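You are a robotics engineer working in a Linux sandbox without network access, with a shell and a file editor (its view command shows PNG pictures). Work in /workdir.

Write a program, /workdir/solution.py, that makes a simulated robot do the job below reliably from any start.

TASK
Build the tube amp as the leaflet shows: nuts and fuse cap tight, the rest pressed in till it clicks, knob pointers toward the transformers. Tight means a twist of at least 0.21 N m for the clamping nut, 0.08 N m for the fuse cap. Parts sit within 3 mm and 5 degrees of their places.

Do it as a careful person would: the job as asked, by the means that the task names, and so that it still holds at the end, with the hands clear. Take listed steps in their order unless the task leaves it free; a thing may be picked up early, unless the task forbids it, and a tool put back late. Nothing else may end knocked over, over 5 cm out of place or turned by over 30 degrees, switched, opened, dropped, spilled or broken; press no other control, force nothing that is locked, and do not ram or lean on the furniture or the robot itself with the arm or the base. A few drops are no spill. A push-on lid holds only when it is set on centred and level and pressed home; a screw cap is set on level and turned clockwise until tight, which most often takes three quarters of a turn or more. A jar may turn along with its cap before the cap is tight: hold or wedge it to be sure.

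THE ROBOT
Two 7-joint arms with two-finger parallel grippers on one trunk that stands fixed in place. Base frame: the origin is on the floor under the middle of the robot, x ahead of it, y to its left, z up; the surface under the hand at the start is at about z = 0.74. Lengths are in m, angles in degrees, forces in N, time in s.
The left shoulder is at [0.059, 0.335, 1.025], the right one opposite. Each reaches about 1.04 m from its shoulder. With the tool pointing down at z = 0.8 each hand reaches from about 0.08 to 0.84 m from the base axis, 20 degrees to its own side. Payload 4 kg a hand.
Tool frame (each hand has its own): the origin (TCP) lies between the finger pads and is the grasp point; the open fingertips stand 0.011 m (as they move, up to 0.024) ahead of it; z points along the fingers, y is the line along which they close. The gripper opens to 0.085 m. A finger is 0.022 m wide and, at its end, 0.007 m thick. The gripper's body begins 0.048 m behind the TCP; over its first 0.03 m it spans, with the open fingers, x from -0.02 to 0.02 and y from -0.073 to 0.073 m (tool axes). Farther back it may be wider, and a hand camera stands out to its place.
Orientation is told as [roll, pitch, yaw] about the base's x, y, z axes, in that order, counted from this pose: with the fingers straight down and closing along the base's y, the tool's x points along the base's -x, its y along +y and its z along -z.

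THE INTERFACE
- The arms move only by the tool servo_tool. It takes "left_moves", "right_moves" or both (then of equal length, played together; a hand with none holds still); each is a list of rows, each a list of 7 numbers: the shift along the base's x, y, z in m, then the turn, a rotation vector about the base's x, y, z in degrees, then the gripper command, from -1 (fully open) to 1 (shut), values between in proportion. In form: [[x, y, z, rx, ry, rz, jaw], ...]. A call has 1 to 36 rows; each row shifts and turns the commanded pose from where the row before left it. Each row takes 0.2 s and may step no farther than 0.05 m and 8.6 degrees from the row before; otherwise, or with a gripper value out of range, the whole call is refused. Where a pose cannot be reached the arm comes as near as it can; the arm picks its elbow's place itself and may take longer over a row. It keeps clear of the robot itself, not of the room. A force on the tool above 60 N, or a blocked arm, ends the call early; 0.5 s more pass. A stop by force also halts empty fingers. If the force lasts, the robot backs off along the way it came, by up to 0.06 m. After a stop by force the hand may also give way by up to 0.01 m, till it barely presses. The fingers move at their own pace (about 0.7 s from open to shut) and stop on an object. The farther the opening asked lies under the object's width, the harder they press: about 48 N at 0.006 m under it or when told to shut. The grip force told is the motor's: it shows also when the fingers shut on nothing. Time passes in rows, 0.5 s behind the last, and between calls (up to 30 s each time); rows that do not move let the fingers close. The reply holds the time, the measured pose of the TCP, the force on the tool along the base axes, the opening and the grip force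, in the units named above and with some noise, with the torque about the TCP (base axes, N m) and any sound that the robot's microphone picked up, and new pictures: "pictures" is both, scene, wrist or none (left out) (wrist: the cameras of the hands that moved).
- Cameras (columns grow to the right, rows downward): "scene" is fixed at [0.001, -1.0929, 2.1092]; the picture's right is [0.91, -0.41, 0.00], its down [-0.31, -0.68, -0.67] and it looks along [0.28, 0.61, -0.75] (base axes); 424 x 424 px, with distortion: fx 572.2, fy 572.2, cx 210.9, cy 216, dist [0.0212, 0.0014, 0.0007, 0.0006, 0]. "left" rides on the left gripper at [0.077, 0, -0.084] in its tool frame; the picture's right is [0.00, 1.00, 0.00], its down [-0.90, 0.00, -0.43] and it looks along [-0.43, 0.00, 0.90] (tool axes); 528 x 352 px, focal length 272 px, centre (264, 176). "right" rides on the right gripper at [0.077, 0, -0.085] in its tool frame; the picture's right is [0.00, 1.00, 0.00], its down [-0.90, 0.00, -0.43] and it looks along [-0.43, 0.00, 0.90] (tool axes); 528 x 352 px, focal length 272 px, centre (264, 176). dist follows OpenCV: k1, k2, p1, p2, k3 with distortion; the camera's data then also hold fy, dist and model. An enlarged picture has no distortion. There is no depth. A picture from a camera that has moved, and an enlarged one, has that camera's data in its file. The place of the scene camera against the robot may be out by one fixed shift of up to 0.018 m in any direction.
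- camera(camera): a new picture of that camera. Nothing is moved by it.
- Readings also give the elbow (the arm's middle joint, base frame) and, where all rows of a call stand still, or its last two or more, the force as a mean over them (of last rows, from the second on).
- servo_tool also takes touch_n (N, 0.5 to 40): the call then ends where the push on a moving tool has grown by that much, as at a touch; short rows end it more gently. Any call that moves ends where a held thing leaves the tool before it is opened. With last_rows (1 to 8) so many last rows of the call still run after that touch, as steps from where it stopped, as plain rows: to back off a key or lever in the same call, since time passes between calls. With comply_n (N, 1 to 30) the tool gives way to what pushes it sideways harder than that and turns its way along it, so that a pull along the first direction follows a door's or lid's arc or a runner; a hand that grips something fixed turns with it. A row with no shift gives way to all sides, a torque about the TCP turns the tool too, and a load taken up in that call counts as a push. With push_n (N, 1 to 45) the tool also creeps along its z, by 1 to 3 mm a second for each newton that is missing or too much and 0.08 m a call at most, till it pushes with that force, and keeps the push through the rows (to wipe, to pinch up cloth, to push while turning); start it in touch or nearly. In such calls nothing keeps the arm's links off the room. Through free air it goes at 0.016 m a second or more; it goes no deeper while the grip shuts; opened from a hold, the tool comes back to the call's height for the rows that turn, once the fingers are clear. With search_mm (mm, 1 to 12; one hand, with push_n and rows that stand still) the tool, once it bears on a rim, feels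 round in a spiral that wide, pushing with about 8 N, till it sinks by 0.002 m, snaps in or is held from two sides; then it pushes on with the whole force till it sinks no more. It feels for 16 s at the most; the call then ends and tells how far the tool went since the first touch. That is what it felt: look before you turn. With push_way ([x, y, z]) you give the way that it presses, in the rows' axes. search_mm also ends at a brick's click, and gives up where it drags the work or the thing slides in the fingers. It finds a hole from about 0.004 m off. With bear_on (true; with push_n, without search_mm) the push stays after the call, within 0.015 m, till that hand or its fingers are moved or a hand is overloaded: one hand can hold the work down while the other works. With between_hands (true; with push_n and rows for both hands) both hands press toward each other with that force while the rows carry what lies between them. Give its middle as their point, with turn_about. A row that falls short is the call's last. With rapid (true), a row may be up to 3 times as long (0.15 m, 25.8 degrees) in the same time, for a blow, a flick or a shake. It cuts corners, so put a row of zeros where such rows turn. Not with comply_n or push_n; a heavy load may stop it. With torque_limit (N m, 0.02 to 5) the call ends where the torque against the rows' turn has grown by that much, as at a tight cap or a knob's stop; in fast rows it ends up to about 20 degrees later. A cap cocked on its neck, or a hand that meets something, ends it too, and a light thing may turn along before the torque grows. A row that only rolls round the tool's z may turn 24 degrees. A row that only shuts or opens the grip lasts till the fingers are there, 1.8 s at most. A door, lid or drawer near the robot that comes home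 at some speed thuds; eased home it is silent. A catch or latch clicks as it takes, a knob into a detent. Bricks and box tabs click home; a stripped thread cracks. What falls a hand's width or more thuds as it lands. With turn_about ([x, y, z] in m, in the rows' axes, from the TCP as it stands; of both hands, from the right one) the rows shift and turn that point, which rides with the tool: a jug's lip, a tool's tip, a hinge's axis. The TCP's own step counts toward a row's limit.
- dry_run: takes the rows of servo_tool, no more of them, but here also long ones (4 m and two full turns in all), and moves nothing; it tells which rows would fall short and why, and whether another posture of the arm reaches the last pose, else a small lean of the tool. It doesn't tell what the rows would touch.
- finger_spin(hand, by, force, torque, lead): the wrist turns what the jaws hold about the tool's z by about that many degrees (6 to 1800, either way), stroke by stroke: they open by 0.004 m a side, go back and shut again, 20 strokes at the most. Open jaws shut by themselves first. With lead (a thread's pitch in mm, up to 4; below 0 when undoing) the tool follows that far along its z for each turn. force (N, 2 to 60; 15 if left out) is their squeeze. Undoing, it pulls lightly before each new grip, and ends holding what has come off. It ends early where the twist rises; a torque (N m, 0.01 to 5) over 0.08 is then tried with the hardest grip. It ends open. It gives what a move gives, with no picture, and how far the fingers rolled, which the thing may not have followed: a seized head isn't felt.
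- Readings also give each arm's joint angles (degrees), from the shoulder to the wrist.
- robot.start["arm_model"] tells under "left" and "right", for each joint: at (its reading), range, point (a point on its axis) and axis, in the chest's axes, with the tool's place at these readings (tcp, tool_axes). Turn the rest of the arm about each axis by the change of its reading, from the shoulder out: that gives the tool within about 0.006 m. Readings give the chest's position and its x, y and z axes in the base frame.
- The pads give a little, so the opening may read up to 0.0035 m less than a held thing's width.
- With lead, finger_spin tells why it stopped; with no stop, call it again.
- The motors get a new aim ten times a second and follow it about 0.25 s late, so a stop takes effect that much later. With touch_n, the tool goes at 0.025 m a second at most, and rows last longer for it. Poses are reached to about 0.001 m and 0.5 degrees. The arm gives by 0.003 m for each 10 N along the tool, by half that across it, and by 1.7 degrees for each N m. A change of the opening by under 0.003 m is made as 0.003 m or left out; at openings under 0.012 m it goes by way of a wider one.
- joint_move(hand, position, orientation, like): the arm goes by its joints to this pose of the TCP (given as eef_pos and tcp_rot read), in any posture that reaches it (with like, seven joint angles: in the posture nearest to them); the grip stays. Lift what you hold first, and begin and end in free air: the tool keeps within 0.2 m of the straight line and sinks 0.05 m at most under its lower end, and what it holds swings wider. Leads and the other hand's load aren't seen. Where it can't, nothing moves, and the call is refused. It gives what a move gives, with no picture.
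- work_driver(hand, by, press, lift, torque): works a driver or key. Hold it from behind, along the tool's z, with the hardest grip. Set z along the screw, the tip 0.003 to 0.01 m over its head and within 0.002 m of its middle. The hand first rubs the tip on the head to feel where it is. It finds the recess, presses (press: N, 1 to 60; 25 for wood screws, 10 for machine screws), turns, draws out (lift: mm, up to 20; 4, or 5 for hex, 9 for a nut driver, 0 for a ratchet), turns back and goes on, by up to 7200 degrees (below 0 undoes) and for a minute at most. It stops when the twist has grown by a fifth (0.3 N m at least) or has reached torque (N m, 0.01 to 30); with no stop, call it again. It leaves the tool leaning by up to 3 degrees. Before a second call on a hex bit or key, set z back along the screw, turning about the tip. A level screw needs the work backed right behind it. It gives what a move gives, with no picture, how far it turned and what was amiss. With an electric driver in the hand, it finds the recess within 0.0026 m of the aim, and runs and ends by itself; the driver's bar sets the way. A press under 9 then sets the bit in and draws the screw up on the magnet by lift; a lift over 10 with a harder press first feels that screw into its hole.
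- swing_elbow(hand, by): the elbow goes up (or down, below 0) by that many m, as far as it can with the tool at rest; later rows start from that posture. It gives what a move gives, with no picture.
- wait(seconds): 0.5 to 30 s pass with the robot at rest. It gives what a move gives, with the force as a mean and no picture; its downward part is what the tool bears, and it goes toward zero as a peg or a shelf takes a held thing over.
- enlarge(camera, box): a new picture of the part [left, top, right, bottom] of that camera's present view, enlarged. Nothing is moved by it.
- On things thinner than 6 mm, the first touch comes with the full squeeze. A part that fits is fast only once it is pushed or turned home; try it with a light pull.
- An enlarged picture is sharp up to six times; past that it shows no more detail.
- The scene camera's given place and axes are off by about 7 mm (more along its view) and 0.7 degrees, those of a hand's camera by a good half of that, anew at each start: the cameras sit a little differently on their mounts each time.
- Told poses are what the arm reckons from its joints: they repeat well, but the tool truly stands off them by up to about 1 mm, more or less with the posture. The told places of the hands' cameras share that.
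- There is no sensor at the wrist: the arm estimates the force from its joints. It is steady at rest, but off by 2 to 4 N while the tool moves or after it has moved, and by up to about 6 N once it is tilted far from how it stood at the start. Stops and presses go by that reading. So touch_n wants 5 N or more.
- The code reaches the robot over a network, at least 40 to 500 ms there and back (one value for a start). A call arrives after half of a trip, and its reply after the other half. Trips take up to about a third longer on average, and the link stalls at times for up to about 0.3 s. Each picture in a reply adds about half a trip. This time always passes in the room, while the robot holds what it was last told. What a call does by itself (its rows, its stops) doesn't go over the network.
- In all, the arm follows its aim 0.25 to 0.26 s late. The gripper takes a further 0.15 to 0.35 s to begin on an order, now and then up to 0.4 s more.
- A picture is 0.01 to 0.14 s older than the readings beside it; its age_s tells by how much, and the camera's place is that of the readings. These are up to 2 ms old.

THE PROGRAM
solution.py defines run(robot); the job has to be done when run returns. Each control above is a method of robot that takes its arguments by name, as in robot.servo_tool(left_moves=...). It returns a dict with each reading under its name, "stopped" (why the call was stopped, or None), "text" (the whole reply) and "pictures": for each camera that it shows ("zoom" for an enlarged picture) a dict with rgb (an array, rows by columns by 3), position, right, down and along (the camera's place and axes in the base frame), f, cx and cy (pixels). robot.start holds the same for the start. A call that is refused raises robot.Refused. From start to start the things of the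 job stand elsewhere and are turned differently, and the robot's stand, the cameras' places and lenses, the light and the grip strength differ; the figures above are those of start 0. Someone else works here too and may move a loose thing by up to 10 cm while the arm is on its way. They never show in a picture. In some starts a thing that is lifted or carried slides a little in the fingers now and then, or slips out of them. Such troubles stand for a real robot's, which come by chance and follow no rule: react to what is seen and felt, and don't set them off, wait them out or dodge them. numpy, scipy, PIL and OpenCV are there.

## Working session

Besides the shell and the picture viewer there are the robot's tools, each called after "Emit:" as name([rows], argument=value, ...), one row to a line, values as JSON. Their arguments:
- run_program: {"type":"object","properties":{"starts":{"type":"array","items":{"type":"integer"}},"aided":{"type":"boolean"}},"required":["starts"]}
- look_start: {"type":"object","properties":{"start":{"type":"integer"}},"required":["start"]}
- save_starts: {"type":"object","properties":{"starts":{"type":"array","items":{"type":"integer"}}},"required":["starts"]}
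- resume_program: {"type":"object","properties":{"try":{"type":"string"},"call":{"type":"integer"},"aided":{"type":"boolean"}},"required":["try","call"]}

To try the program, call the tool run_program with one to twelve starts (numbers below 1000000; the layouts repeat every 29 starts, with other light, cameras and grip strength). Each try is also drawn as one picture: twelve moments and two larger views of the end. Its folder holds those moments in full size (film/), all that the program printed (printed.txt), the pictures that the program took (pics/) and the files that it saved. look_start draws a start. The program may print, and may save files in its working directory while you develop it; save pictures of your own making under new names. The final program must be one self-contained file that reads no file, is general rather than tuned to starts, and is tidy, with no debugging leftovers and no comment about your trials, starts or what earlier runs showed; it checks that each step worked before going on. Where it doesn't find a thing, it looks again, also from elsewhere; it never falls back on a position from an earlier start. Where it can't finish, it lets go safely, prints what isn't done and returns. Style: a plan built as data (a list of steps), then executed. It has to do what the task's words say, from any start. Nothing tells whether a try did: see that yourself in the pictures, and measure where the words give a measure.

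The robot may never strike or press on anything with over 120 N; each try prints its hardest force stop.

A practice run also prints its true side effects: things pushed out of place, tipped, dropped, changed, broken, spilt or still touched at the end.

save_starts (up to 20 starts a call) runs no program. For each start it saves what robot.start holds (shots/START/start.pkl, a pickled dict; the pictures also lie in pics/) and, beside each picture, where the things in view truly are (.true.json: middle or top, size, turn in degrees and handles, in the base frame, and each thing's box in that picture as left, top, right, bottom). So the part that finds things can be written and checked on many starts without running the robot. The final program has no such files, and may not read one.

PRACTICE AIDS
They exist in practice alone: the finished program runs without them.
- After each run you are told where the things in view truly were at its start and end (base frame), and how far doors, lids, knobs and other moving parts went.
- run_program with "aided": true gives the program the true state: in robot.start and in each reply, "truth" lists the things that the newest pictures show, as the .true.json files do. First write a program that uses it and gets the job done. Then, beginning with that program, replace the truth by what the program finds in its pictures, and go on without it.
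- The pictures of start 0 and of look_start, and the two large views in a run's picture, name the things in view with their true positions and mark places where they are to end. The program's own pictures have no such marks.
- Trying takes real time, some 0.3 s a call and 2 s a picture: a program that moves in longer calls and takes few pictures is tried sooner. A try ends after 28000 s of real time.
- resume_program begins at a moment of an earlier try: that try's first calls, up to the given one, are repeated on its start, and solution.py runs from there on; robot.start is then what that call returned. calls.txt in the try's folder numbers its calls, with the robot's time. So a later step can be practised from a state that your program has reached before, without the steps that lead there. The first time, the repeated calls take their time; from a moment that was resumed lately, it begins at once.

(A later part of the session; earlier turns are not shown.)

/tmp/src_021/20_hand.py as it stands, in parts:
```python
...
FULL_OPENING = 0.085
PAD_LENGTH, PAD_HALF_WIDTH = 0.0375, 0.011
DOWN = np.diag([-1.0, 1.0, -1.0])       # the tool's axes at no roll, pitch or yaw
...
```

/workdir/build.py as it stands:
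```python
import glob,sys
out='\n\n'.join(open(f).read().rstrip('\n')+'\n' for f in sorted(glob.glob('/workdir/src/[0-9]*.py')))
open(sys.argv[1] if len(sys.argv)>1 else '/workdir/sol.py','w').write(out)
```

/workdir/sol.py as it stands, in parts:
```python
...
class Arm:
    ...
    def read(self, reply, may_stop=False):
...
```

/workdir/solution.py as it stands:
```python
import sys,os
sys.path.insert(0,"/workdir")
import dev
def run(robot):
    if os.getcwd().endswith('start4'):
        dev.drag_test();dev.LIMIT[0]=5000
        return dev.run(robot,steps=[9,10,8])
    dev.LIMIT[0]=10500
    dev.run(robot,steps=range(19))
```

```bash
cd /workdir && cp solution.py tools/dev_wrapper.py && python3 build.py && python3 build.py solution.py && python3 -c "
import ast,sys
src=open('solution.py').read();t=ast.parse(src)
names={n.id for n in ast.walk(t) if isinstance(n,ast.Name) and isinstance(n.ctx,ast.Load)}|{n.attr for n in ast.walk(t) if isinstance(n,ast.Attribute) and isinstance(n.ctx,ast.Load)}
defs={n.name for n in ast.walk(t) if isinstance(n,(ast.FunctionDef,ast.ClassDef))}|{n.id for n in ast.walk(t) if isinstance(n,ast.Name) and isinstance(n.ctx,ast.Store)}|{n.attr for n in ast.walk(t) if isinstance(n,ast.Attribute) and isinstance(n.ctx,ast.Store)}
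print(sorted(d for d in defs-names if not d.startswith('__')))
print(len(src),src.count('\n'))
" && export OMP_NUM_THREADS=1 OPENBLAS_NUM_THREADS=1 && cd tools && timeout 500 python3 mock.py 24 0 1 | cut -c1-600; free -m; df -h /workdir | tail -1
```

```text
['PAD_LENGTH', '_', 'run']
205905 3244
24 35s t1411 n487 p195 
               total        used        free      shared  buff/cache   available
Mem:            3984         361        3408          13         460        3623
Swap:              0           0           0
/dev/vda        252G  4.1G   78G   5% /
```

```bash
cd /workdir && sed -i 's/^PAD_LENGTH, PAD_HALF_WIDTH = 0.0375, 0.011/PAD_HALF_WIDTH = 0.011/' src/20_hand.py && python3 build.py && python3 build.py solution.py && python3 -c "import solution; print(solution.PAD_HALF_WIDTH, len(solution.PLAN))" && rm -rf /tmp/src_022 && cp -r src /tmp/src_022 && ps aux | grep python | head
```

```text
0.011 19
agent     6771  0.0  0.0   4320  2680 ?        S    12:18   0:00 grep python
```

Emit:
run_program(starts=[1010,1011,1012,1013,1014,1015,1016,1017,1018,1019,1020])

```text
start 1010: the program ran to its end; ended at 2043 s after 1003 calls; force stops 0; side effects: none; picture: runs/022_start1010/film.png
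truly, at the start (base frame, m): ring transformer middle [0.465, 0.297, 0.765], turned 177.0 degrees; ring transformer middle [0.325, 0.1, 0.765], turned 107.0 degrees; cartridge fuse middle [0.525, 0.169, 0.768], turned -92.0 degrees; clamping nut middle [0.323, 0.229, 0.76], turned 171.0 degrees; can capacitor middle [0.596, -0.343, 0.766], turned -28.0 degrees; power tube middle [0.604, 0.291, 0.795], turned -92.0 degrees; small tube middle [0.53, 0.293, 0.784], turned -92.0 degrees; tube shield middle [0.377, -0.359, 0.766], turned -67.0 degrees; pointer knob middle [0.512, -0.33, 0.762], turned 180.0 degrees; clamping nut middle [0.315, -0.033, 0.76], turned 154.0 degrees; can capacitor middle [0.336, -0.177, 0.766], turned -91.0 degrees; power tube middle [0.6, 0.167, 0.795], turned -92.0 degrees; small tube middle [0.407, 0.238, 0.762], turned -103.0 degrees; tube shield middle [0.357, -0.292, 0.766], turned -61.0 degrees; pointer knob middle [0.449, -0.405, 0.754], turned -24.0 degrees; rectifier tube middle [0.602, 0.229, 0.802], turned -92.0 degrees
truly, at the end (base frame, m): ring transformer middle [0.557, 0.073, 0.813], turned -176.0 degrees; ring transformer middle [0.55, -0.137, 0.813], turned 81.0 degrees; cartridge fuse middle [0.564, -0.033, 0.816], turned -93.0 degrees; clamping nut middle [0.55, -0.137, 0.834], turned 73.0 degrees; can capacitor middle [0.561, 0.013, 0.824], turned -35.0 degrees; power tube middle [0.497, -0.096, 0.843], turned -159.0 degrees; small tube middle [0.449, 0.018, 0.828], turned -175.0 degrees; tube shield middle [0.449, 0.018, 0.83], turned -68.0 degrees; pointer knob middle [0.446, -0.141, 0.812], turned -92.0 degrees; clamping nut middle [0.557, 0.073, 0.834], turned -157.0 degrees; can capacitor middle [0.558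, -0.077, 0.824], turned 2.0 degrees; power tube middle [0.502, 0.036, 0.843], turned -165.0 degrees; small tube middle [0.446, -0.075, 0.828], turned -85.0 degrees; tube shield middle [0.446, -0.075, 0.83], turned 13.0 degrees; pointer knob middle [0.453, 0.083, 0.812], turned -93.0 degrees; rectifier tube middle [0.502, -0.03, 0.849], turned -153.0 degrees
Mounted a fuse.
Mounted a ring transformer.
Mounted a ring transformer.
Mounted a fuse cap.
Mounted a clamping nut.
Mounted a clamping nut.
The can capacitor: it does not click.
Mounted a can capacitor.
The can capacitor: it slipped out of the fingers.
Mounted a can capacitor.
Mounted a lamp jewel.
Mounted a bridging link.
Mounted a pointer knob.
Mounted a pointer knob.
Mounted a small tube.
Mounted a small tube.
Mounted a tube shield.
Mounted a tube shield.
Mounted a power tube.
Mounted a power tube.
Mounted a rectifier tube.
The amp is built.

start 1011: the program ran to its end; ended at 3235 s after 1629 calls; force stops 0; side effects: none; picture: runs/022_start1011/film.png
truly, at the start (base frame, m): ring transformer middle [0.37, 0.424, 0.761], turned 125.0 degrees; ring transformer middle [0.44, 0.282, 0.765], turned 8.0 degrees; cartridge fuse middle [0.498, 0.245, 0.768], turned -92.0 degrees; clamping nut middle [0.298, 0.332, 0.76], turned -105.0 degrees; can capacitor middle [0.53, -0.255, 0.766], turned -16.0 degrees; power tube middle [0.512, 0.441, 0.755], turned 81.0 degrees; small tube middle [0.381, 0.309, 0.762], turned -172.0 degrees; tube shield middle [0.38, -0.147, 0.766], turned 27.0 degrees; pointer knob middle [0.352, 0.031, 0.762], turned -82.0 degrees; clamping nut middle [0.342, 0.207, 0.76], turned -4.0 degrees; can capacitor middle [0.577, -0.283, 0.766], turned -81.0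 degrees; power tube middle [0.329, 0.156, 0.767], turned -148.0 degrees; small tube middle [0.593, 0.438, 0.75], turned -123.0 degrees; tube shield middle [0.6, -0.01, 0.766], turned -3.0 degrees; pointer knob middle [0.328, -0.269, 0.762], turned -87.0 degrees; rectifier tube middle [0.575, 0.304, 0.802], turned -92.0 degrees
truly, at the end (base frame, m): ring transformer middle [0.53, 0.149, 0.813], turned 33.0 degrees; ring transformer middle [0.52, -0.061, 0.813], turned -61.0 degrees; cartridge fuse middle [0.534, 0.043, 0.816], turned -103.0 degrees; clamping nut middle [0.529, 0.149, 0.834], turned -153.0 degrees; can capacitor middle [0.533, 0.089, 0.824], turned -51.0 degrees; power tube middle [0.512, 0.441, 0.755], turned 81.0 degrees; small tube middle [0.421, 0.095, 0.828], turned 65.0 degrees; tube shield middle [0.421, 0.095, 0.831], turned -76.0 degrees; pointer knob middle [0.416, -0.064, 0.812], turned -92.0 degrees; clamping nut middle [0.52, -0.061, 0.834], turned -110.0 degrees; can capacitor middle [0.529, -0.002, 0.824], turned -22.0 degrees; power tube middle [0.328, 0.155, 0.767], turned -146.0 degrees; small tube middle [0.417, 0.001, 0.829], turned 6.0 degrees; tube shield middle [0.6, -0.01, 0.766], turned -3.0 degrees; pointer knob middle [0.425, 0.16, 0.812], turned -93.0 degrees; rectifier tube middle [0.575, 0.304, 0.802], turned -92.0 degrees
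Mounted a fuse.
Mounted a ring transformer.
Mounted a ring transformer.
Mounted a fuse cap.
Mounted a clamping nut.
Mounted a clamping nut.
Mounted a can capacitor.
The can capacitor: it does not click.
The can capacitor: it does not stand rightly in its place.
The can capacitor: it does not click.
The can capacitor: it does not stand rightly in its place.
The can capacitor: it does not click.
Mounted a can capacitor.
Mounted a lamp jewel.
Mounted a bridging link.
Mounted a pointer knob.
Mounted a pointer knob.
Mounted a small tube.
Mounted a small tube.
The tube shield: there is no room to press it home.
The tube shield: it does not come free.
The tube shield: there is no room to press it home.
The tube shield: it does not come free.
The tube shield: there is no room to press it home.
The tube shield: it does not come free.
The tube shield: there is no room to press it home.
The tube shield: it does not come free.
The tube shield: there is no room to press it home.
The tube shield: it does not come free.
The tube shield: there is no room to press it home.
The tube shield: it does not come free.
Stopped, as the tube shield could not be mounted. Not mounted: tube shield, tube shield, power tube, power tube, rectifier tube.

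start 1012: the program ran to its end; ended at 2317 s after 1022 calls; force stops 0; side effects: none; picture: runs/022_start1012/film.png
truly, at the start (base frame, m): ring transformer middle [0.396, 0.383, 0.765], turned 88.0 degrees; ring transformer middle [0.267, 0.281, 0.765], turned 103.0 degrees; cartridge fuse middle [0.464, 0.284, 0.768], turned -92.0 degrees; clamping nut middle [0.323, 0.46, 0.754], turned 122.0 degrees; can capacitor middle [0.561, -0.104, 0.766], turned 0.0 degrees; power tube middle [0.504, 0.416, 0.767], turned 13.0 degrees; small tube middle [0.32, 0.404, 0.762], turned 110.0 degrees; tube shield middle [0.487, -0.145, 0.766], turned -7.0 degrees; pointer knob middle [0.33, -0.182, 0.762], turned -3.0 degrees; clamping nut middle [0.243, 0.097, 0.755], turned 62.0 degrees; can capacitor middle [0.326, -0.23, 0.766], turned -96.0 degrees; power tube middle [0.573, 0.227, 0.766], turned 146.0 degrees; small tube middle [0.403, 0.472, 0.75], turned 90.0 degrees; tube shield middle [0.45, -0.235, 0.766], turned 76.0 degrees; pointer knob middle [0.28, -0.246, 0.762], turned 76.0 degrees; rectifier tube middle [0.541, 0.344, 0.802], turned -92.0 degrees
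truly, at the end (base frame, m): ring transformer middle [0.491, -0.022, 0.813], turned -8.0 degrees; ring transformer middle [0.497, 0.189, 0.813], turned 59.0 degrees; cartridge fuse middle [0.504, 0.083, 0.816], turned -126.0 degrees; clamping nut middle [0.497, 0.188, 0.834], turned 39.0 degrees; can capacitor middle [0.501, 0.128, 0.824], turned 167.0 degrees; power tube middle [0.442, 0.151, 0.843], turned 54.0 degrees; tube shield middle [0.389, 0.134, 0.83], turned 46.0 degrees; pointer knob middle [0.393, 0.198, 0.812], turned -92.0 degrees; clamping nut middle [0.49, -0.022, 0.834], turned -12.0 degrees; can capacitor middle [0.498, 0.038, 0.824], turned 143.0 degrees; power tube middle [0.437, 0.019, 0.843], turned -94.0 degrees; tube shield middle [0.386, 0.04, 0.83], turned 103.0 degrees; pointer knob middle [0.386, -0.025, 0.812], turned -91.0 degrees; rectifier tube middle [0.442, 0.085, 0.849], turned -171.0 degrees; fuse cap middle [0.503, 0.083, 0.824], turned -86.0 degrees; lamp jewel middle [0.384, 0.087, 0.808], turned -38.0 degrees
Mounted a fuse.
The ring transformer: the fingers did not close on it.
Mounted a ring transformer.
Mounted a ring transformer.
Mounted a fuse cap.
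Mounted a clamping nut.
Mounted a clamping nut.
The can capacitor: it does not stand rightly in its place.
Mounted a can capacitor.
Mounted a can capacitor.
Mounted a lamp jewel.
Mounted a bridging link.
Mounted a pointer knob.
Mounted a pointer knob.
Mounted a small tube.
Mounted a small tube.
Mounted a tube shield.
Mounted a tube shield.
Mounted a power tube.
Mounted a power tube.
Mounted a rectifier tube.
The amp is built.

start 1013: the program ran to its end; ended at 2183 s after 886 calls; force stops 0; side effects: none; picture: runs/022_start1013/film.png
truly, at the start (base frame, m): ring transformer middle [0.521, 0.286, 0.765], turned -43.0 degrees; ring transformer middle [0.42, 0.032, 0.765], turned 164.0 degrees; cartridge fuse middle [0.594, 0.132, 0.768], turned -94.0 degrees; clamping nut middle [0.423, 0.265, 0.76], turned -167.0 degrees; can capacitor middle [0.661, -0.312, 0.766], turned 16.0 degrees; power tube middle [0.678, 0.25, 0.795], turned -94.0 degrees; small tube middle [0.598, 0.32, 0.75], turned 63.0 degrees; tube shield middle [0.412, -0.161, 0.766], turned -102.0 degrees; pointer knob middle [0.445, -0.28, 0.762], turned -107.0 degrees; clamping nut middle [0.486, 0.147, 0.76], turned 138.0 degrees; can capacitor middle [0.608, -0.357, 0.766], turned -5.0 degrees; power tube middle [0.668, 0.126, 0.795], turned -94.0 degrees; small tube middle [0.531, 0.192, 0.762], turned -77.0 degrees; tube shield middle [0.516, -0.376, 0.766], turned -12.0 degrees; pointer knob middle [0.44, -0.074, 0.762], turned -107.0 degrees; rectifier tube middle [0.777, 0.253, 0.758], turned -13.0 degrees
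truly, at the end (base frame, m): ring transformer middle [0.621, 0.035, 0.813], turned -89.0 degrees; ring transformer middle [0.606, -0.175, 0.813], turned 99.0 degrees; cartridge fuse middle [0.623, -0.071, 0.816], turned -138.0 degrees; clamping nut middle [0.605, -0.175, 0.834], turned 103.0 degrees; can capacitor middle [0.616, -0.116, 0.824], turned -83.0 degrees; power tube middle [0.564, 0.0, 0.843], turned -162.0 degrees; small tube middle [0.511, -0.015, 0.828], turned -46.0 degrees; tube shield middle [0.504, -0.109, 0.83], turned 162.0 degrees; pointer knob middle [0.518, 0.049, 0.812], turned -94.0 degrees; clamping nut middle [0.621, 0.035, 0.834], turned 144.0 degrees; can capacitor middle [0.623, -0.026, 0.824], turned -73.0 degrees; power tube middle [0.554, -0.132, 0.843], turned -141.0 degrees; small tube middle [0.504, -0.109, 0.828], turned 121.0 degrees; tube shield middle [0.511, -0.015, 0.83], turned 57.0 degrees; pointer knob middle [0.501, -0.174, 0.812], turned -94.0 degrees; rectifier tube middle [0.561, -0.066, 0.849], turned -99.0 degrees
Mounted a fuse.
Mounted a ring transformer.
Mounted a ring transformer.
Mounted a fuse cap.
Mounted a clamping nut.
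The clamping nut: the fingers did not close on it.
Mounted a clamping nut.
Mounted a can capacitor.
Mounted a can capacitor.
Mounted a lamp jewel.
Mounted a bridging link.
Mounted a pointer knob.
Mounted a pointer knob.
Mounted a small tube.
Mounted a small tube.
Mounted a tube shield.
Mounted a tube shield.
Mounted a power tube.
Mounted a power tube.
Mounted a rectifier tube.
The amp is built.

start 1014: the program ran to its end; ended at 2569 s after 1059 calls; force stops 0; side effects: none; picture: runs/022_start1014/film.png
truly, at the start (base frame, m): ring transformer middle [0.343, 0.333, 0.765], turned 34.0 degrees; ring transformer middle [0.433, 0.3, 0.765], turned -87.0 degrees; cartridge fuse middle [0.514, 0.288, 0.768], turned -87.0 degrees; clamping nut middle [0.316, 0.422, 0.76], turned -148.0 degrees; can capacitor middle [0.376, -0.279, 0.766], turned -33.0 degrees; power tube middle [0.581, 0.416, 0.795], turned -86.0 degrees; small tube middle [0.392, 0.437, 0.762], turned 127.0 degrees; tube shield middle [0.602, -0.135, 0.766], turned 53.0 degrees; pointer knob middle [0.363, 0.027, 0.762], turned 1.0 degrees; clamping nut middle [0.311, 0.094, 0.755], turned 143.0 degrees; can capacitor middle [0.587, -0.239, 0.766], turned -10.0 degrees; power tube middle [0.511, 0.306, 0.778], turned -94.0 degrees; small tube middle [0.415, 0.375, 0.762], turned 179.0 degrees; tube shield middle [0.389, -0.054, 0.766], turned 9.0 degrees; pointer knob middle [0.53, -0.295, 0.754], turned -154.0 degrees; rectifier tube middle [0.677, 0.354, 0.757], turned 6.0 degrees
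truly, at the end (base frame, m): ring transformer middle [0.567, -0.015, 0.813], turned -67.0 degrees; ring transformer middle [0.555, 0.195, 0.813], turned -134.0 degrees; cartridge fuse middle [0.57, 0.091, 0.816], turned -104.0 degrees; clamping nut middle [0.567, -0.015, 0.834], turned 68.0 degrees; can capacitor middle [0.564, 0.136, 0.824], turned 173.0 degrees; power tube middle [0.503, 0.153, 0.843], turned -167.0 degrees; tube shield middle [0.458, 0.037, 0.83], turned -38.0 degrees; pointer knob middle [0.45, 0.196, 0.812], turned -86.0 degrees; clamping nut middle [0.554, 0.195, 0.834], turned 79.0 degrees; can capacitor middle [0.569, 0.046, 0.824], turned -139.0 degrees; power tube middle [0.511, 0.021, 0.843], turned -79.0 degrees; tube shield middle [0.452, 0.131, 0.83], turned -10.0 degrees; pointer knob middle [0.464, -0.028, 0.812], turned -86.0 degrees; rectifier tube middle [0.509, 0.087, 0.849], turned -15.0 degrees; fuse cap middle [0.57, 0.091, 0.824], turned 107.0 degrees; lamp jewel middle [0.451, 0.084, 0.808], turned -38.0 degrees
The fuse: the fingers did not close on it.
Mounted a fuse.
Mounted a ring transformer.
Mounted a ring transformer.
The fuse cap: the fingers did not close on it.
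Mounted a fuse cap.
Mounted a clamping nut.
Mounted a clamping nut.
Mounted a can capacitor.
The can capacitor: it does not stand rightly in its place.
Mounted a can capacitor.
Mounted a lamp jewel.
Mounted a bridging link.
Mounted a pointer knob.
The pointer knob: it does not stand rightly in its place.
Mounted a pointer knob.
Mounted a small tube.
Mounted a small tube.
Mounted a tube shield.
Mounted a tube shield.
Mounted a power tube.
Mounted a power tube.
Mounted a rectifier tube.
The amp is built.

start 1015: the program ran to its end; ended at 2402 s after 979 calls; force stops 0; side effects: none; picture: runs/022_start1015/film.png
truly, at the start (base frame, m): ring transformer middle [0.373, 0.309, 0.762], turned 57.0 degrees; ring transformer middle [0.441, -0.011, 0.765], turned 114.0 degrees; cartridge fuse middle [0.592, 0.162, 0.768], turned -84.0 degrees; clamping nut middle [0.364, 0.215, 0.754], turned 97.0 degrees; can capacitor middle [0.712, -0.205, 0.766], turned 29.0 degrees; power tube middle [0.617, 0.294, 0.767], turned 8.0 degrees; small tube middle [0.522, 0.294, 0.762], turned -52.0 degrees; tube shield middle [0.515, -0.344, 0.766], turned 94.0 degrees; pointer knob middle [0.516, -0.22, 0.762], turned 8.0 degrees; clamping nut middle [0.371, 0.118, 0.754], turned 107.0 degrees; can capacitor middle [0.476, -0.296, 0.766], turned 98.0 degrees; power tube middle [0.412, 0.059, 0.767], turned -48.0 degrees; small tube middle [0.476, 0.244, 0.762], turned -150.0 degrees; tube shield middle [0.729, -0.341, 0.766], turned 135.0 degrees; pointer knob middle [0.585, -0.307, 0.762], turned -84.0 degrees; rectifier tube middle [0.795, 0.214, 0.757], turned 167.0 degrees
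truly, at the end (base frame, m): ring transformer middle [0.637, 0.072, 0.813], turned -54.0 degrees; ring transformer middle [0.658, -0.138, 0.813], turned 109.0 degrees; cartridge fuse middle [0.657, -0.032, 0.816], turned -109.0 degrees; clamping nut middle [0.636, 0.071, 0.834], turned -180.0 degrees; can capacitor middle [0.648, 0.012, 0.824], turned -94.0 degrees; power tube middle [0.6, -0.104, 0.843], turned 79.0 degrees; tube shield middle [0.537, 0.003, 0.83], turned 66.0 degrees; pointer knob middle [0.555, -0.155, 0.812], turned -84.0 degrees; clamping nut middle [0.658, -0.138, 0.834], turned -133.0 degrees; can capacitor middle [0.658, -0.077, 0.824], turned -127.0 degrees; power tube middle [0.587, 0.027, 0.843], turned 75.0 degrees; tube shield middle [0.546, -0.091, 0.83], turned -89.0 degrees; pointer knob middle [0.532, 0.067, 0.812], turned -84.0 degrees; rectifier tube middle [0.595, -0.039, 0.849], turned 150.0 degrees; fuse cap middle [0.657, -0.032, 0.824], turned 114.0 degrees; lamp jewel middle [0.538, -0.045, 0.808], turned -7.0 degrees
Mounted a fuse.
Mounted a ring transformer.
Mounted a ring transformer.
Mounted a fuse cap.
Mounted a clamping nut.
Mounted a clamping nut.
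Mounted a can capacitor.
Mounted a can capacitor.
Mounted a lamp jewel.
The bridging link: the fingers met something on their way.
Mounted a bridging link.
Mounted a pointer knob.
Mounted a pointer knob.
Mounted a small tube.
Mounted a small tube.
Mounted a tube shield.
Mounted a tube shield.
Mounted a power tube.
Mounted a power tube.
Mounted a rectifier tube.
The amp is built.

start 1016: the program ran to its end; ended at 2213 s after 932 calls; force stops 0; side effects: none; picture: runs/022_start1016/film.png
truly, at the start (base frame, m): ring transformer middle [0.446, 0.436, 0.765], turned -83.0 degrees; ring transformer middle [0.4, 0.116, 0.765], turned 148.0 degrees; cartridge fuse middle [0.538, 0.333, 0.768], turned -83.0 degrees; clamping nut middle [0.344, 0.45, 0.76], turned 115.0 degrees; can capacitor middle [0.564, -0.139, 0.766], turned 65.0 degrees; power tube middle [0.598, 0.465, 0.795], turned -83.0 degrees; small tube middle [0.403, 0.506, 0.75], turned 73.0 degrees; tube shield middle [0.675, 0.036, 0.766], turned -155.0 degrees; pointer knob middle [0.36, -0.095, 0.754], turned 96.0 degrees; clamping nut middle [0.328, 0.187, 0.754], turned 99.0 degrees; can capacitor middle [0.39, -0.149, 0.766], turned -39.0 degrees; power tube middle [0.707, 0.341, 0.755], turned 167.0 degrees; small tube middle [0.49, 0.524, 0.75], turned -62.0 degrees; tube shield middle [0.679, -0.076, 0.766], turned -105.0 degrees; pointer knob middle [0.628, -0.11, 0.762], turned 160.0 degrees; rectifier tube middle [0.673, 0.429, 0.757], turned -13.0 degrees
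truly, at the end (base frame, m): ring transformer middle [0.608, 0.034, 0.813], turned -158.0 degrees; ring transformer middle [0.584, 0.243, 0.813], turned 133.0 degrees; cartridge fuse middle [0.606, 0.14, 0.816], turned -124.0 degrees; clamping nut middle [0.607, 0.034, 0.834], turned 1.0 degrees; can capacitor middle [0.596, 0.184, 0.824], turned -102.0 degrees; power tube middle [0.534, 0.198, 0.843], turned -164.0 degrees; tube shield middle [0.496, 0.08, 0.83], turned 32.0 degrees; pointer knob middle [0.505, 0.016, 0.812], turned -83.0 degrees; clamping nut middle [0.584, 0.243, 0.834], turned 133.0 degrees; can capacitor middle [0.607, 0.095, 0.824], turned -72.0 degrees; power tube middle [0.549, 0.067, 0.843], turned 2.0 degrees; small tube middle [0.485, 0.173, 0.828], turned -125.0 degrees; tube shield middle [0.485, 0.173, 0.83], turned -83.0 degrees; pointer knob middle [0.479, 0.238, 0.812], turned -84.0 degrees; rectifier tube middle [0.544, 0.133, 0.849], turned -93.0 degrees; fuse cap middle [0.605, 0.14, 0.824], turned -70.0 degrees
Mounted a fuse.
Mounted a ring transformer.
Mounted a ring transformer.
Mounted a fuse cap.
The clamping nut: the clamping nut is no longer where it was.
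Mounted a clamping nut.
Mounted a clamping nut.
Mounted a can capacitor.
Mounted a can capacitor.
Mounted a lamp jewel.
Mounted a bridging link.
Mounted a pointer knob.
The pointer knob: it has shifted too far in the fingers.
Mounted a pointer knob.
Mounted a small tube.
Mounted a small tube.
Mounted a tube shield.
Mounted a tube shield.
Mounted a power tube.
Mounted a power tube.
Mounted a rectifier tube.
The amp is built.

start 1017: the program ran to its end; ended at 2515 s after 1098 calls; force stops 0; side effects: none; picture: runs/022_start1017/film.png
truly, at the start (base frame, m): ring transformer middle [0.342, 0.305, 0.762], turned 154.0 degrees; ring transformer middle [0.347, 0.007, 0.765], turned 90.0 degrees; cartridge fuse middle [0.523, 0.149, 0.768], turned -85.0 degrees; clamping nut middle [0.315, 0.214, 0.76], turned -169.0 degrees; can capacitor middle [0.39, -0.189, 0.766], turned -26.0 degrees; power tube middle [0.734, 0.311, 0.754], turned -1.0 degrees; small tube middle [0.375, 0.196, 0.762], turned 152.0 degrees; tube shield middle [0.653, -0.1, 0.765], turned -21.0 degrees; pointer knob middle [0.5, -0.411, 0.762], turned 28.0 degrees; clamping nut middle [0.303, 0.147, 0.754], turned -34.0 degrees; can capacitor middle [0.582, -0.312, 0.766], turned -59.0 degrees; power tube middle [0.676, 0.107, 0.755], turned -3.0 degrees; small tube middle [0.384, 0.349, 0.75], turned -55.0 degrees; tube shield middle [0.666, -0.343, 0.765], turned -84.0 degrees; pointer knob middle [0.413, -0.307, 0.762], turned -54.0 degrees; rectifier tube middle [0.592, 0.217, 0.802], turned -85.0 degrees
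truly, at the end (base frame, m): ring transformer middle [0.583, -0.152, 0.813], turned 17.0 degrees; ring transformer middle [0.566, 0.057, 0.813], turned 151.0 degrees; cartridge fuse middle [0.584, -0.047, 0.816], turned -117.0 degrees; clamping nut middle [0.583, -0.152, 0.834], turned 100.0 degrees; can capacitor middle [0.576, -0.002, 0.824], turned 82.0 degrees; power tube middle [0.526, -0.118, 0.843], turned -33.0 degrees; small tube middle [0.472, -0.103, 0.828], turned 164.0 degrees; tube shield middle [0.472, -0.103, 0.83], turned -55.0 degrees; pointer knob middle [0.461, 0.055, 0.812], turned -85.0 degrees; clamping nut middle [0.565, 0.057, 0.834], turned -158.0 degrees; can capacitor middle [0.584, -0.092, 0.824], turned 102.0 degrees; power tube middle [0.515, 0.014, 0.843], turned 38.0 degrees; small tube middle [0.464, -0.01, 0.828], turned 133.0 degrees; tube shield middle [0.464, -0.01, 0.83], turned -55.0 degrees; pointer knob middle [0.48, -0.168, 0.812], turned -85.0 degrees; rectifier tube middle [0.522, -0.052, 0.849], turned -116.0 degrees
Mounted a fuse.
Mounted a ring transformer.
Mounted a ring transformer.
Mounted a fuse cap.
Mounted a clamping nut.
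Mounted a clamping nut.
The can capacitor: it does not click.
The can capacitor: it does not stand rightly in its place.
The can capacitor: it does not stand rightly in its place.
Mounted a can capacitor.
Mounted a can capacitor.
Mounted a lamp jewel.
Mounted a bridging link.
Mounted a pointer knob.
Mounted a pointer knob.
Mounted a small tube.
Mounted a small tube.
Mounted a tube shield.
Mounted a tube shield.
Mounted a power tube.
Mounted a power tube.
Mounted a rectifier tube.
The amp is built.

start 1018: the program ran to its end; ended at 2174 s after 899 calls; force stops 0; side effects: none; picture: runs/022_start1018/film.png
truly, at the start (base frame, m): ring transformer middle [0.363, 0.359, 0.762], turned -120.0 degrees; ring transformer middle [0.333, 0.065, 0.761], turned -105.0 degrees; cartridge fuse middle [0.541, 0.205, 0.768], turned -84.0 degrees; clamping nut middle [0.436, 0.296, 0.76], turned 90.0 degrees; can capacitor middle [0.666, -0.31, 0.776], turned -84.0 degrees; power tube middle [0.566, 0.324, 0.767], turned 10.0 degrees; small tube middle [0.487, 0.337, 0.762], turned -38.0 degrees; tube shield middle [0.417, -0.299, 0.766], turned 15.0 degrees; pointer knob middle [0.412, -0.185, 0.762], turned -159.0 degrees; clamping nut middle [0.473, 0.247, 0.76], turned 125.0 degrees; can capacitor middle [0.565, -0.332, 0.766], turned 49.0 degrees; power tube middle [0.717, 0.052, 0.754], turned -172.0 degrees; small tube middle [0.535, 0.267, 0.784], turned -84.0 degrees; tube shield middle [0.68, -0.263, 0.766], turned -8.0 degrees; pointer knob middle [0.348, -0.075, 0.755], turned 100.0 degrees; rectifier tube middle [0.61, 0.274, 0.802], turned -84.0 degrees
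truly, at the end (base frame, m): ring transformer middle [0.606, -0.095, 0.813], turned 92.0 degrees; ring transformer middle [0.585, 0.114, 0.813], turned -61.0 degrees; cartridge fuse middle [0.605, 0.011, 0.816], turned -116.0 degrees; clamping nut middle [0.585, 0.114, 0.834], turned 37.0 degrees; can capacitor middle [0.597, 0.055, 0.824], turned -67.0 degrees; power tube middle [0.535, 0.07, 0.843], turned 77.0 degrees; small tube middle [0.494, -0.047, 0.828], turned 44.0 degrees; tube shield middle [0.494, -0.047, 0.83], turned -74.0 degrees; pointer knob middle [0.481, 0.111, 0.812], turned -85.0 degrees; clamping nut middle [0.605, -0.095, 0.834], turned 118.0 degrees; can capacitor middle [0.605, -0.035, 0.824], turned -140.0 degrees; power tube middle [0.548, -0.061, 0.843], turned 2.0 degrees; small tube middle [0.485, 0.046, 0.828], turned -167.0 degrees; tube shield middle [0.485, 0.046, 0.83], turned 113.0 degrees; pointer knob middle [0.502, -0.112, 0.812], turned -84.0 degrees; rectifier tube middle [0.543, 0.005, 0.849], turned -139.0 degrees
Mounted a fuse.
Mounted a ring transformer.
Mounted a ring transformer.
Mounted a fuse cap.
Mounted a clamping nut.
Mounted a clamping nut.
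Mounted a can capacitor.
Mounted a can capacitor.
Mounted a lamp jewel.
Mounted a bridging link.
Mounted a pointer knob.
Mounted a pointer knob.
Mounted a small tube.
Mounted a small tube.
Mounted a tube shield.
Mounted a tube shield.
Mounted a power tube.
Mounted a power tube.
Mounted a rectifier tube.
The amp is built.

start 1019: the program ran to its end; ended at 2259 s after 933 calls; force stops 0; side effects: none; picture: runs/022_start1019/film.png
truly, at the start (base frame, m): ring transformer middle [0.374, 0.397, 0.765], turned 84.0 degrees; cartridge fuse middle [0.475, 0.253, 0.768], turned -93.0 degrees; clamping nut middle [0.297, 0.368, 0.76], turned -14.0 degrees; can capacitor middle [0.286, -0.106, 0.766], turned -86.0 degrees; power tube middle [0.556, 0.373, 0.795], turned -93.0 degrees; small tube middle [0.387, 0.332, 0.762], turned 20.0 degrees; tube shield middle [0.43, -0.152, 0.766], turned -5.0 degrees; pointer knob middle [0.575, -0.277, 0.756], turned -56.0 degrees; clamping nut middle [0.265, 0.078, 0.76], turned 172.0 degrees; can capacitor middle [0.302, -0.063, 0.766], turned -111.0 degrees; power tube middle [0.55, 0.249, 0.795], turned -93.0 degrees; small tube middle [0.629, 0.389, 0.75], turned 8.0 degrees; tube shield middle [0.293, -0.165, 0.766], turned -118.0 degrees; pointer knob middle [0.5, -0.132, 0.762], turned -22.0 degrees; rectifier tube middle [0.515, 0.308, 0.77], turned 36.0 degrees; fuse cap middle [0.478, -0.246, 0.765], turned 124.0 degrees
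truly, at the end (base frame, m): ring transformer middle [0.495, -0.053, 0.813], turned -6.0 degrees; ring transformer middle [0.506, 0.157, 0.813], turned -167.0 degrees; cartridge fuse middle [0.511, 0.051, 0.816], turned -133.0 degrees; clamping nut middle [0.495, -0.053, 0.834], turned -99.0 degrees; can capacitor middle [0.509, 0.096, 0.824], turned -164.0 degrees; power tube middle [0.45, 0.12, 0.843], turned -177.0 degrees; small tube middle [0.392, 0.01, 0.828], turned 49.0 degrees; tube shield middle [0.392, 0.01, 0.83], turned -4.0 degrees; pointer knob middle [0.391, -0.055, 0.812], turned -92.0 degrees; clamping nut middle [0.506, 0.157, 0.834], turned 141.0 degrees; can capacitor middle [0.504, 0.007, 0.824], turned -144.0 degrees; power tube middle [0.443, -0.011, 0.843], turned -167.0 degrees; small tube middle [0.397, 0.104, 0.828], turned -44.0 degrees; tube shield middle [0.397, 0.104, 0.83], turned -139.0 degrees; pointer knob middle [0.402, 0.169, 0.812], turned -93.0 degrees; rectifier tube middle [0.448, 0.054, 0.849], turned 150.0 degrees
Mounted a fuse.
Mounted a ring transformer.
Mounted a ring transformer.
Mounted a fuse cap.
Mounted a clamping nut.
Mounted a clamping nut.
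The can capacitor: it does not click.
Mounted a can capacitor.
Mounted a can capacitor.
Mounted a lamp jewel.
Mounted a bridging link.
Mounted a pointer knob.
Mounted a pointer knob.
Mounted a small tube.
Mounted a small tube.
Mounted a tube shield.
Mounted a tube shield.
Mounted a power tube.
Mounted a power tube.
Mounted a rectifier tube.
The amp is built.

start 1020: the program ran to its end; ended at 2226 s after 952 calls; force stops 0; side effects: none; picture: runs/022_start1020/film.png
truly, at the start (base frame, m): ring transformer middle [0.496, 0.335, 0.765], turned -95.0 degrees; ring transformer middle [0.397, 0.142, 0.765], turned -91.0 degrees; cartridge fuse middle [0.566, 0.216, 0.768], turned -95.0 degrees; clamping nut middle [0.389, 0.334, 0.76], turned -174.0 degrees; can capacitor middle [0.636, -0.257, 0.766], turned -60.0 degrees; power tube middle [0.612, 0.33, 0.767], turned -4.0 degrees; small tube middle [0.449, 0.441, 0.75], turned -92.0 degrees; tube shield middle [0.424, -0.396, 0.754], turned 100.0 degrees; pointer knob middle [0.49, -0.15, 0.762], turned 177.0 degrees; clamping nut middle [0.366, 0.049, 0.76], turned -170.0 degrees; can capacitor middle [0.463, -0.201, 0.766], turned 80.0 degrees; power tube middle [0.49, 0.244, 0.767], turned 23.0 degrees; small tube middle [0.653, 0.482, 0.75], turned -90.0 degrees; tube shield middle [0.398, -0.078, 0.766], turned -128.0 degrees; pointer knob middle [0.385, -0.278, 0.762], turned -15.0 degrees; rectifier tube middle [0.718, 0.272, 0.757], turned -4.0 degrees
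truly, at the end (base frame, m): ring transformer middle [0.593, 0.119, 0.813], turned -77.0 degrees; ring transformer middle [0.575, -0.091, 0.813], turned -117.0 degrees; cartridge fuse middle [0.594, 0.013, 0.816], turned -102.0 degrees; clamping nut middle [0.575, -0.091, 0.834], turned 159.0 degrees; can capacitor middle [0.593, 0.058, 0.824], turned -137.0 degrees; power tube middle [0.536, 0.084, 0.843], turned 65.0 degrees; tube shield middle [0.482, 0.07, 0.83], turned 161.0 degrees; pointer knob middle [0.471, -0.089, 0.812], turned -94.0 degrees; clamping nut middle [0.593, 0.119, 0.834], turned 171.0 degrees; can capacitor middle [0.586, -0.032, 0.824], turned -132.0 degrees; power tube middle [0.524, -0.047, 0.843], turned 81.0 degrees; small tube middle [0.474, -0.024, 0.828], turned -23.0 degrees; tube shield middle [0.474, -0.024, 0.83], turned -109.0 degrees; pointer knob middle [0.49, 0.134, 0.812], turned -95.0 degrees; rectifier tube middle [0.532, 0.018, 0.849], turned 5.0 degrees; fuse cap middle [0.594, 0.013, 0.824], turned -137.0 degrees
Mounted a fuse.
Mounted a ring transformer.
Mounted a ring transformer.
Mounted a fuse cap.
Mounted a clamping nut.
Mounted a clamping nut.
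The can capacitor: it does not stand rightly in its place.
Mounted a can capacitor.
The can capacitor: it does not stand rightly in its place.
Mounted a can capacitor.
Mounted a lamp jewel.
Mounted a bridging link.
Mounted a pointer knob.
Mounted a pointer knob.
Mounted a small tube.
Mounted a small tube.
Mounted a tube shield.
Mounted a tube shield.
Mounted a power tube.
Mounted a power tube.
Mounted a rectifier tube.
The amp is built.
```

```bash
cd /workdir; ls runs/022_start1011 | head; ls runs/022_start1011/pics | wc -l; ls runs/022_start1011/pics | tail -5; head -c 1500 runs/022_start1011/calls.txt; echo; grep -c . runs/022_start1011/calls.txt; grep -n "snap\|pop" runs/022_start1011/calls.txt | cut -c1-200 | head -20
```

```text
calls.txt
film
film.png
pics
printed.txt
solution.py
712
984_zoom.png
987_zoom.json
987_zoom.png
990_zoom.json
990_zoom.png
1 0.1 s enlarge
2 0.4 s camera
3 0.7 s enlarge
4 4.0 s joint_move
5 17.4 s joint_move
6 18.6 s wait
7 18.8 s camera
8 19.0 s enlarge
9 23.2 s joint_move
10 24.4 s wait
11 24.5 s camera
12 24.8 s enlarge
13 31.2 s joint_move
14 37.3 s joint_move
15 38.4 s wait
16 38.6 s camera
17 38.9 s enlarge
18 43.2 s joint_move
19 44.3 s wait
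20 44.5 s camera
21 44.8 s enlarge
22 50.0 s joint_move
23 51.1 s wait
24 51.3 s camera
25 51.5 s enlarge
26 63.6 s joint_move
27 64.7 s wait
28 64.9 s camera
29 65.2 s enlarge
30 68.5 s joint_move
31 71.9 s joint_move
32 73.0 s wait
33 73.2 s camera
34 73.4 s enlarge
35 77.5 s joint_move
36 78.7 s wait
37 78.9 s camera
38 79.1 s enlarge
39 85.1 s joint_move
40 90.9 s joint_move
41 92.1 s wait
42 92.3 s camera
43 92.5 s enlarge
44 96.5 s joint_move
45 97.6 s wait
46 97.8 s camera
47 98.0 s enlarge
48 105.7 s joint_move
49 106.8 s wait
50 107.0 s camera
51 107.2 s enlarge
52 109.4 s joint_move
53 110.6 s wait
54 110.8 s camera
55 114.2 s joint_move
56 117.9 s joint_move
57 119.1 s wait
58 119.3 s camera
59 122.7 s joint_move
60 123.9 s wait
61 124.1 s enlarge
62 124.3 s enlarge
63 127.0 s joint_move
64 128.2 s wait
65 128.3 s enlarge
66 128.6 s enlarge
67 128.8 s enlarge
68 130.7 s joint_move
69 131.9 s wait
70 132.0 s enlarge
71 132.3 s enlarge
72 132.5 s enlarge
73 136.2 s joint_move
74 137.4 s wait
75 137.6 s enlarge
76 139.3 s joint_move
77 140.4 s wait
78 140.6 s enlarge
79 140.8 s enlarge
80 144.8 s joint_move
81 145.9 s wait
82 146.1 s enlarge
8
1627
```

View /workdir/runs/022_start1011/film.png

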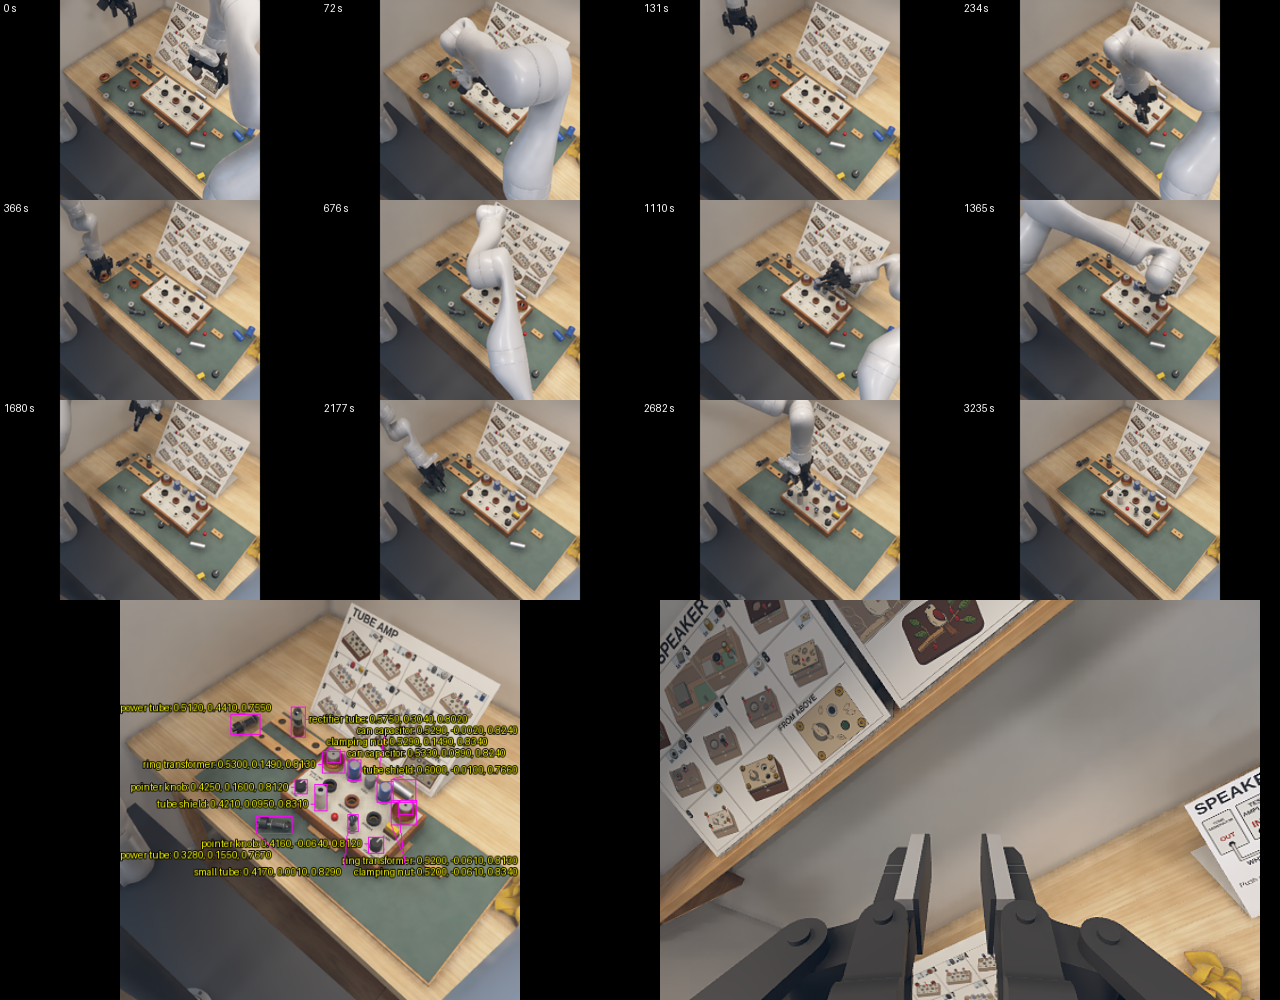

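```bash
cd /workdir && grep -h "  top " runs/0{19,20,21}_*/log.txt | awk '{print $2,$3}' | sort | uniq -c; grep -h "^The " runs/0{19,20,21}_*/log.txt | sort | uniq -c | sort -rn | head -30; cat runs/022_start1011/pics/990_zoom.json; ls runs/022_start1011/pics | grep png | sed 's/_.*//' | sort -n | tr '\n' ' '
```

```text
      1 bridging link
      5 can capacitor
     19 lamp jewel
     34 pointer knob
      2 power tube
      6 tube shield
      6 The bridging link: it slipped out of the fingers.
      4 The pointer knob: the fingers met something on their way.
      2 The ring transformer: the fingers met something on their way.
      2 The can capacitor: the can capacitor is no longer where it was.
      2 The bridging link: its socket is not where it was.
      2 The bridging link: it does not stand rightly in its place.
      1 The tube shield: the fingers did not close on it.
      1 The tube shield: its socket cannot be made out.
      1 The power tube: stopped in row 1 (left hand): the held thing left the tool; the commanded pose is now the measured one.
      1 The power tube: it slipped out of the fingers.
      1 The pointer knob: the fingers did not close on it.
      1 The pointer knob: stopped in row 16 (right hand): the force on the tool passed its limit at 94 N (the readings are from after the stop); the commanded pose is now the measured one.
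      1 The pointer knob: stopped in row 14 (left hand): the force on the tool passed its limit at 74 N (the readings are from after the stop); the commanded pose is now the measured one.
      1 The pointer knob: it slipped out of the fingers.
      1 The pointer knob: it does not stand rightly in its place.
      1 The pointer knob: it does not stand in its place.
      1 The fuse: the fingers did not close on it.
      1 The fuse: test drop.
      1 The fuse: stopped in row 3 (left hand): the held thing left the tool; the commanded pose is now the measured one.
      1 The clamping nut: the fingers did not close on it.
      1 The bridging link: the tube shield is no longer where it was.
      1 The bridging link: the fingers met something on their way.
      1 The bridging link: the fingers did not close on it.
{"position": [0.329, -0.1462, 0.9393], "right": [-0.9146, 0.4032, 0.0313], "down": [0.3512, 0.8301, -0.4333], "along": [-0.2007, -0.3853, -0.9007], "f": 634.7, "cx": 273.3, "cy": 216.8, "age_s": 0.027}000 000 000 001 002 003 008 009 013 014 020 021 025 026 030 031 035 036 041 042 046 047 053 054 058 059 063 064 067 072 076 077 080 081 082 086 087 088 091 095 096 099 100 104 107 111 112 115 116 120 123 126 130 133 136 138 141 142 146 149 152 156 160 161 163 164 167 170 174 177 178 179 180 183 186 190 193 196 197 200 201 205 208 211 214 218 224 227 230 241 242 250 253 256 260 263 274 275 283 286 289 292 295 306 307 315 318 324 328 331 340 341 351 354 359 362 369 379 380 395 398 403 406 409 420 421 436 439 443 446 449 459 460 471 475 486 489 495 505 506 515 518 549 552 555 564 565 578 581 584 587 590 593 596 605 606 615 619 649 652 655 665 666 678 681 684 687 690 693 696 706 707 716 719 722 725 747 750 753 763 764 773 776 788 789 792 795 798 799 802 803 807 808 811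 814 815 818 821 824 827 830 831 834 835 838 841 842 845 848 851 854 855 856 859 862 863 866 869 872 876 877 878 881 885 888 889 892 895 898 899 902 905 908 911 912 915 918 921 924 927 930 931 934 935 938 939 943 946 949 952 962 963 970 973 984 987 990 1002 1003 1012 1015 1032 1035 1041 1050 1051 1061 1064 1075 1078 1081 1090 1091 1100 1103 1115 1118 1121 1133 1134 1146 1149 1152 1162 1163 1178 1182 1188 1201 1202 1215 1219 1248 1251 1254 1258 1271 1274 1277 1280 1289 1290 1302 1305 1334 1337 1340 1344 1357 1360 1363 1366 1375 1376 1387 1390 1419 1422 1425 1429 1442 1445 1448 1451 1460 1461 1472 1475 1504 1507 1510 1513 1527 1530 1533 1536 1545 1546 1558 1561 1590 1593 1597 1600 1613 1616 1619 1622 1631 1632 1646 1649 1678 1681 1684 1687 grep: runs/019_*/log.txt: No such file or directory
grep: runs/019_*/log.txt: No such file or directory
```

```bash
cd /workdir && cat > tools/sheet.py <<'E'
"""sheet.py run first last [cols] [width]: contact sheet of a run's pictures"""
import sys,glob,cv2,numpy as np,os
run,a,b=sys.argv[1],int(sys.argv[2]),int(sys.argv[3]);cols=int((sys.argv+[4])[4]);w=int((sys.argv+[4,396])[5]) if len(sys.argv)>5 else 396
F=sorted((int(os.path.basename(f).split('_')[0]),f) for f in glob.glob(f'/workdir/runs/{run}/pics/*.png'))
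T=[]
for n,f in F:
    if a<=n<=b:
        im=cv2.resize(cv2.imread(f),(w,w*2//3),interpolation=cv2.INTER_AREA);cv2.putText(im,str(n),(4,16),0,.55,(0,255,255),2);T.append(im)
T+=[T[0]*0]*(-len(T)%cols)
cv2.imwrite('/tmp/sheet.png',np.vstack([np.hstack(T[i:i+cols]) for i in range(0,len(T),cols)]))
E
python3 tools/sheet.py 022_start1011 1182 1340; cp /tmp/sheet.png /tmp/s1.png; python3 tools/sheet.py 022_start1011 486 725 6 300
```

```text
(no output)
```

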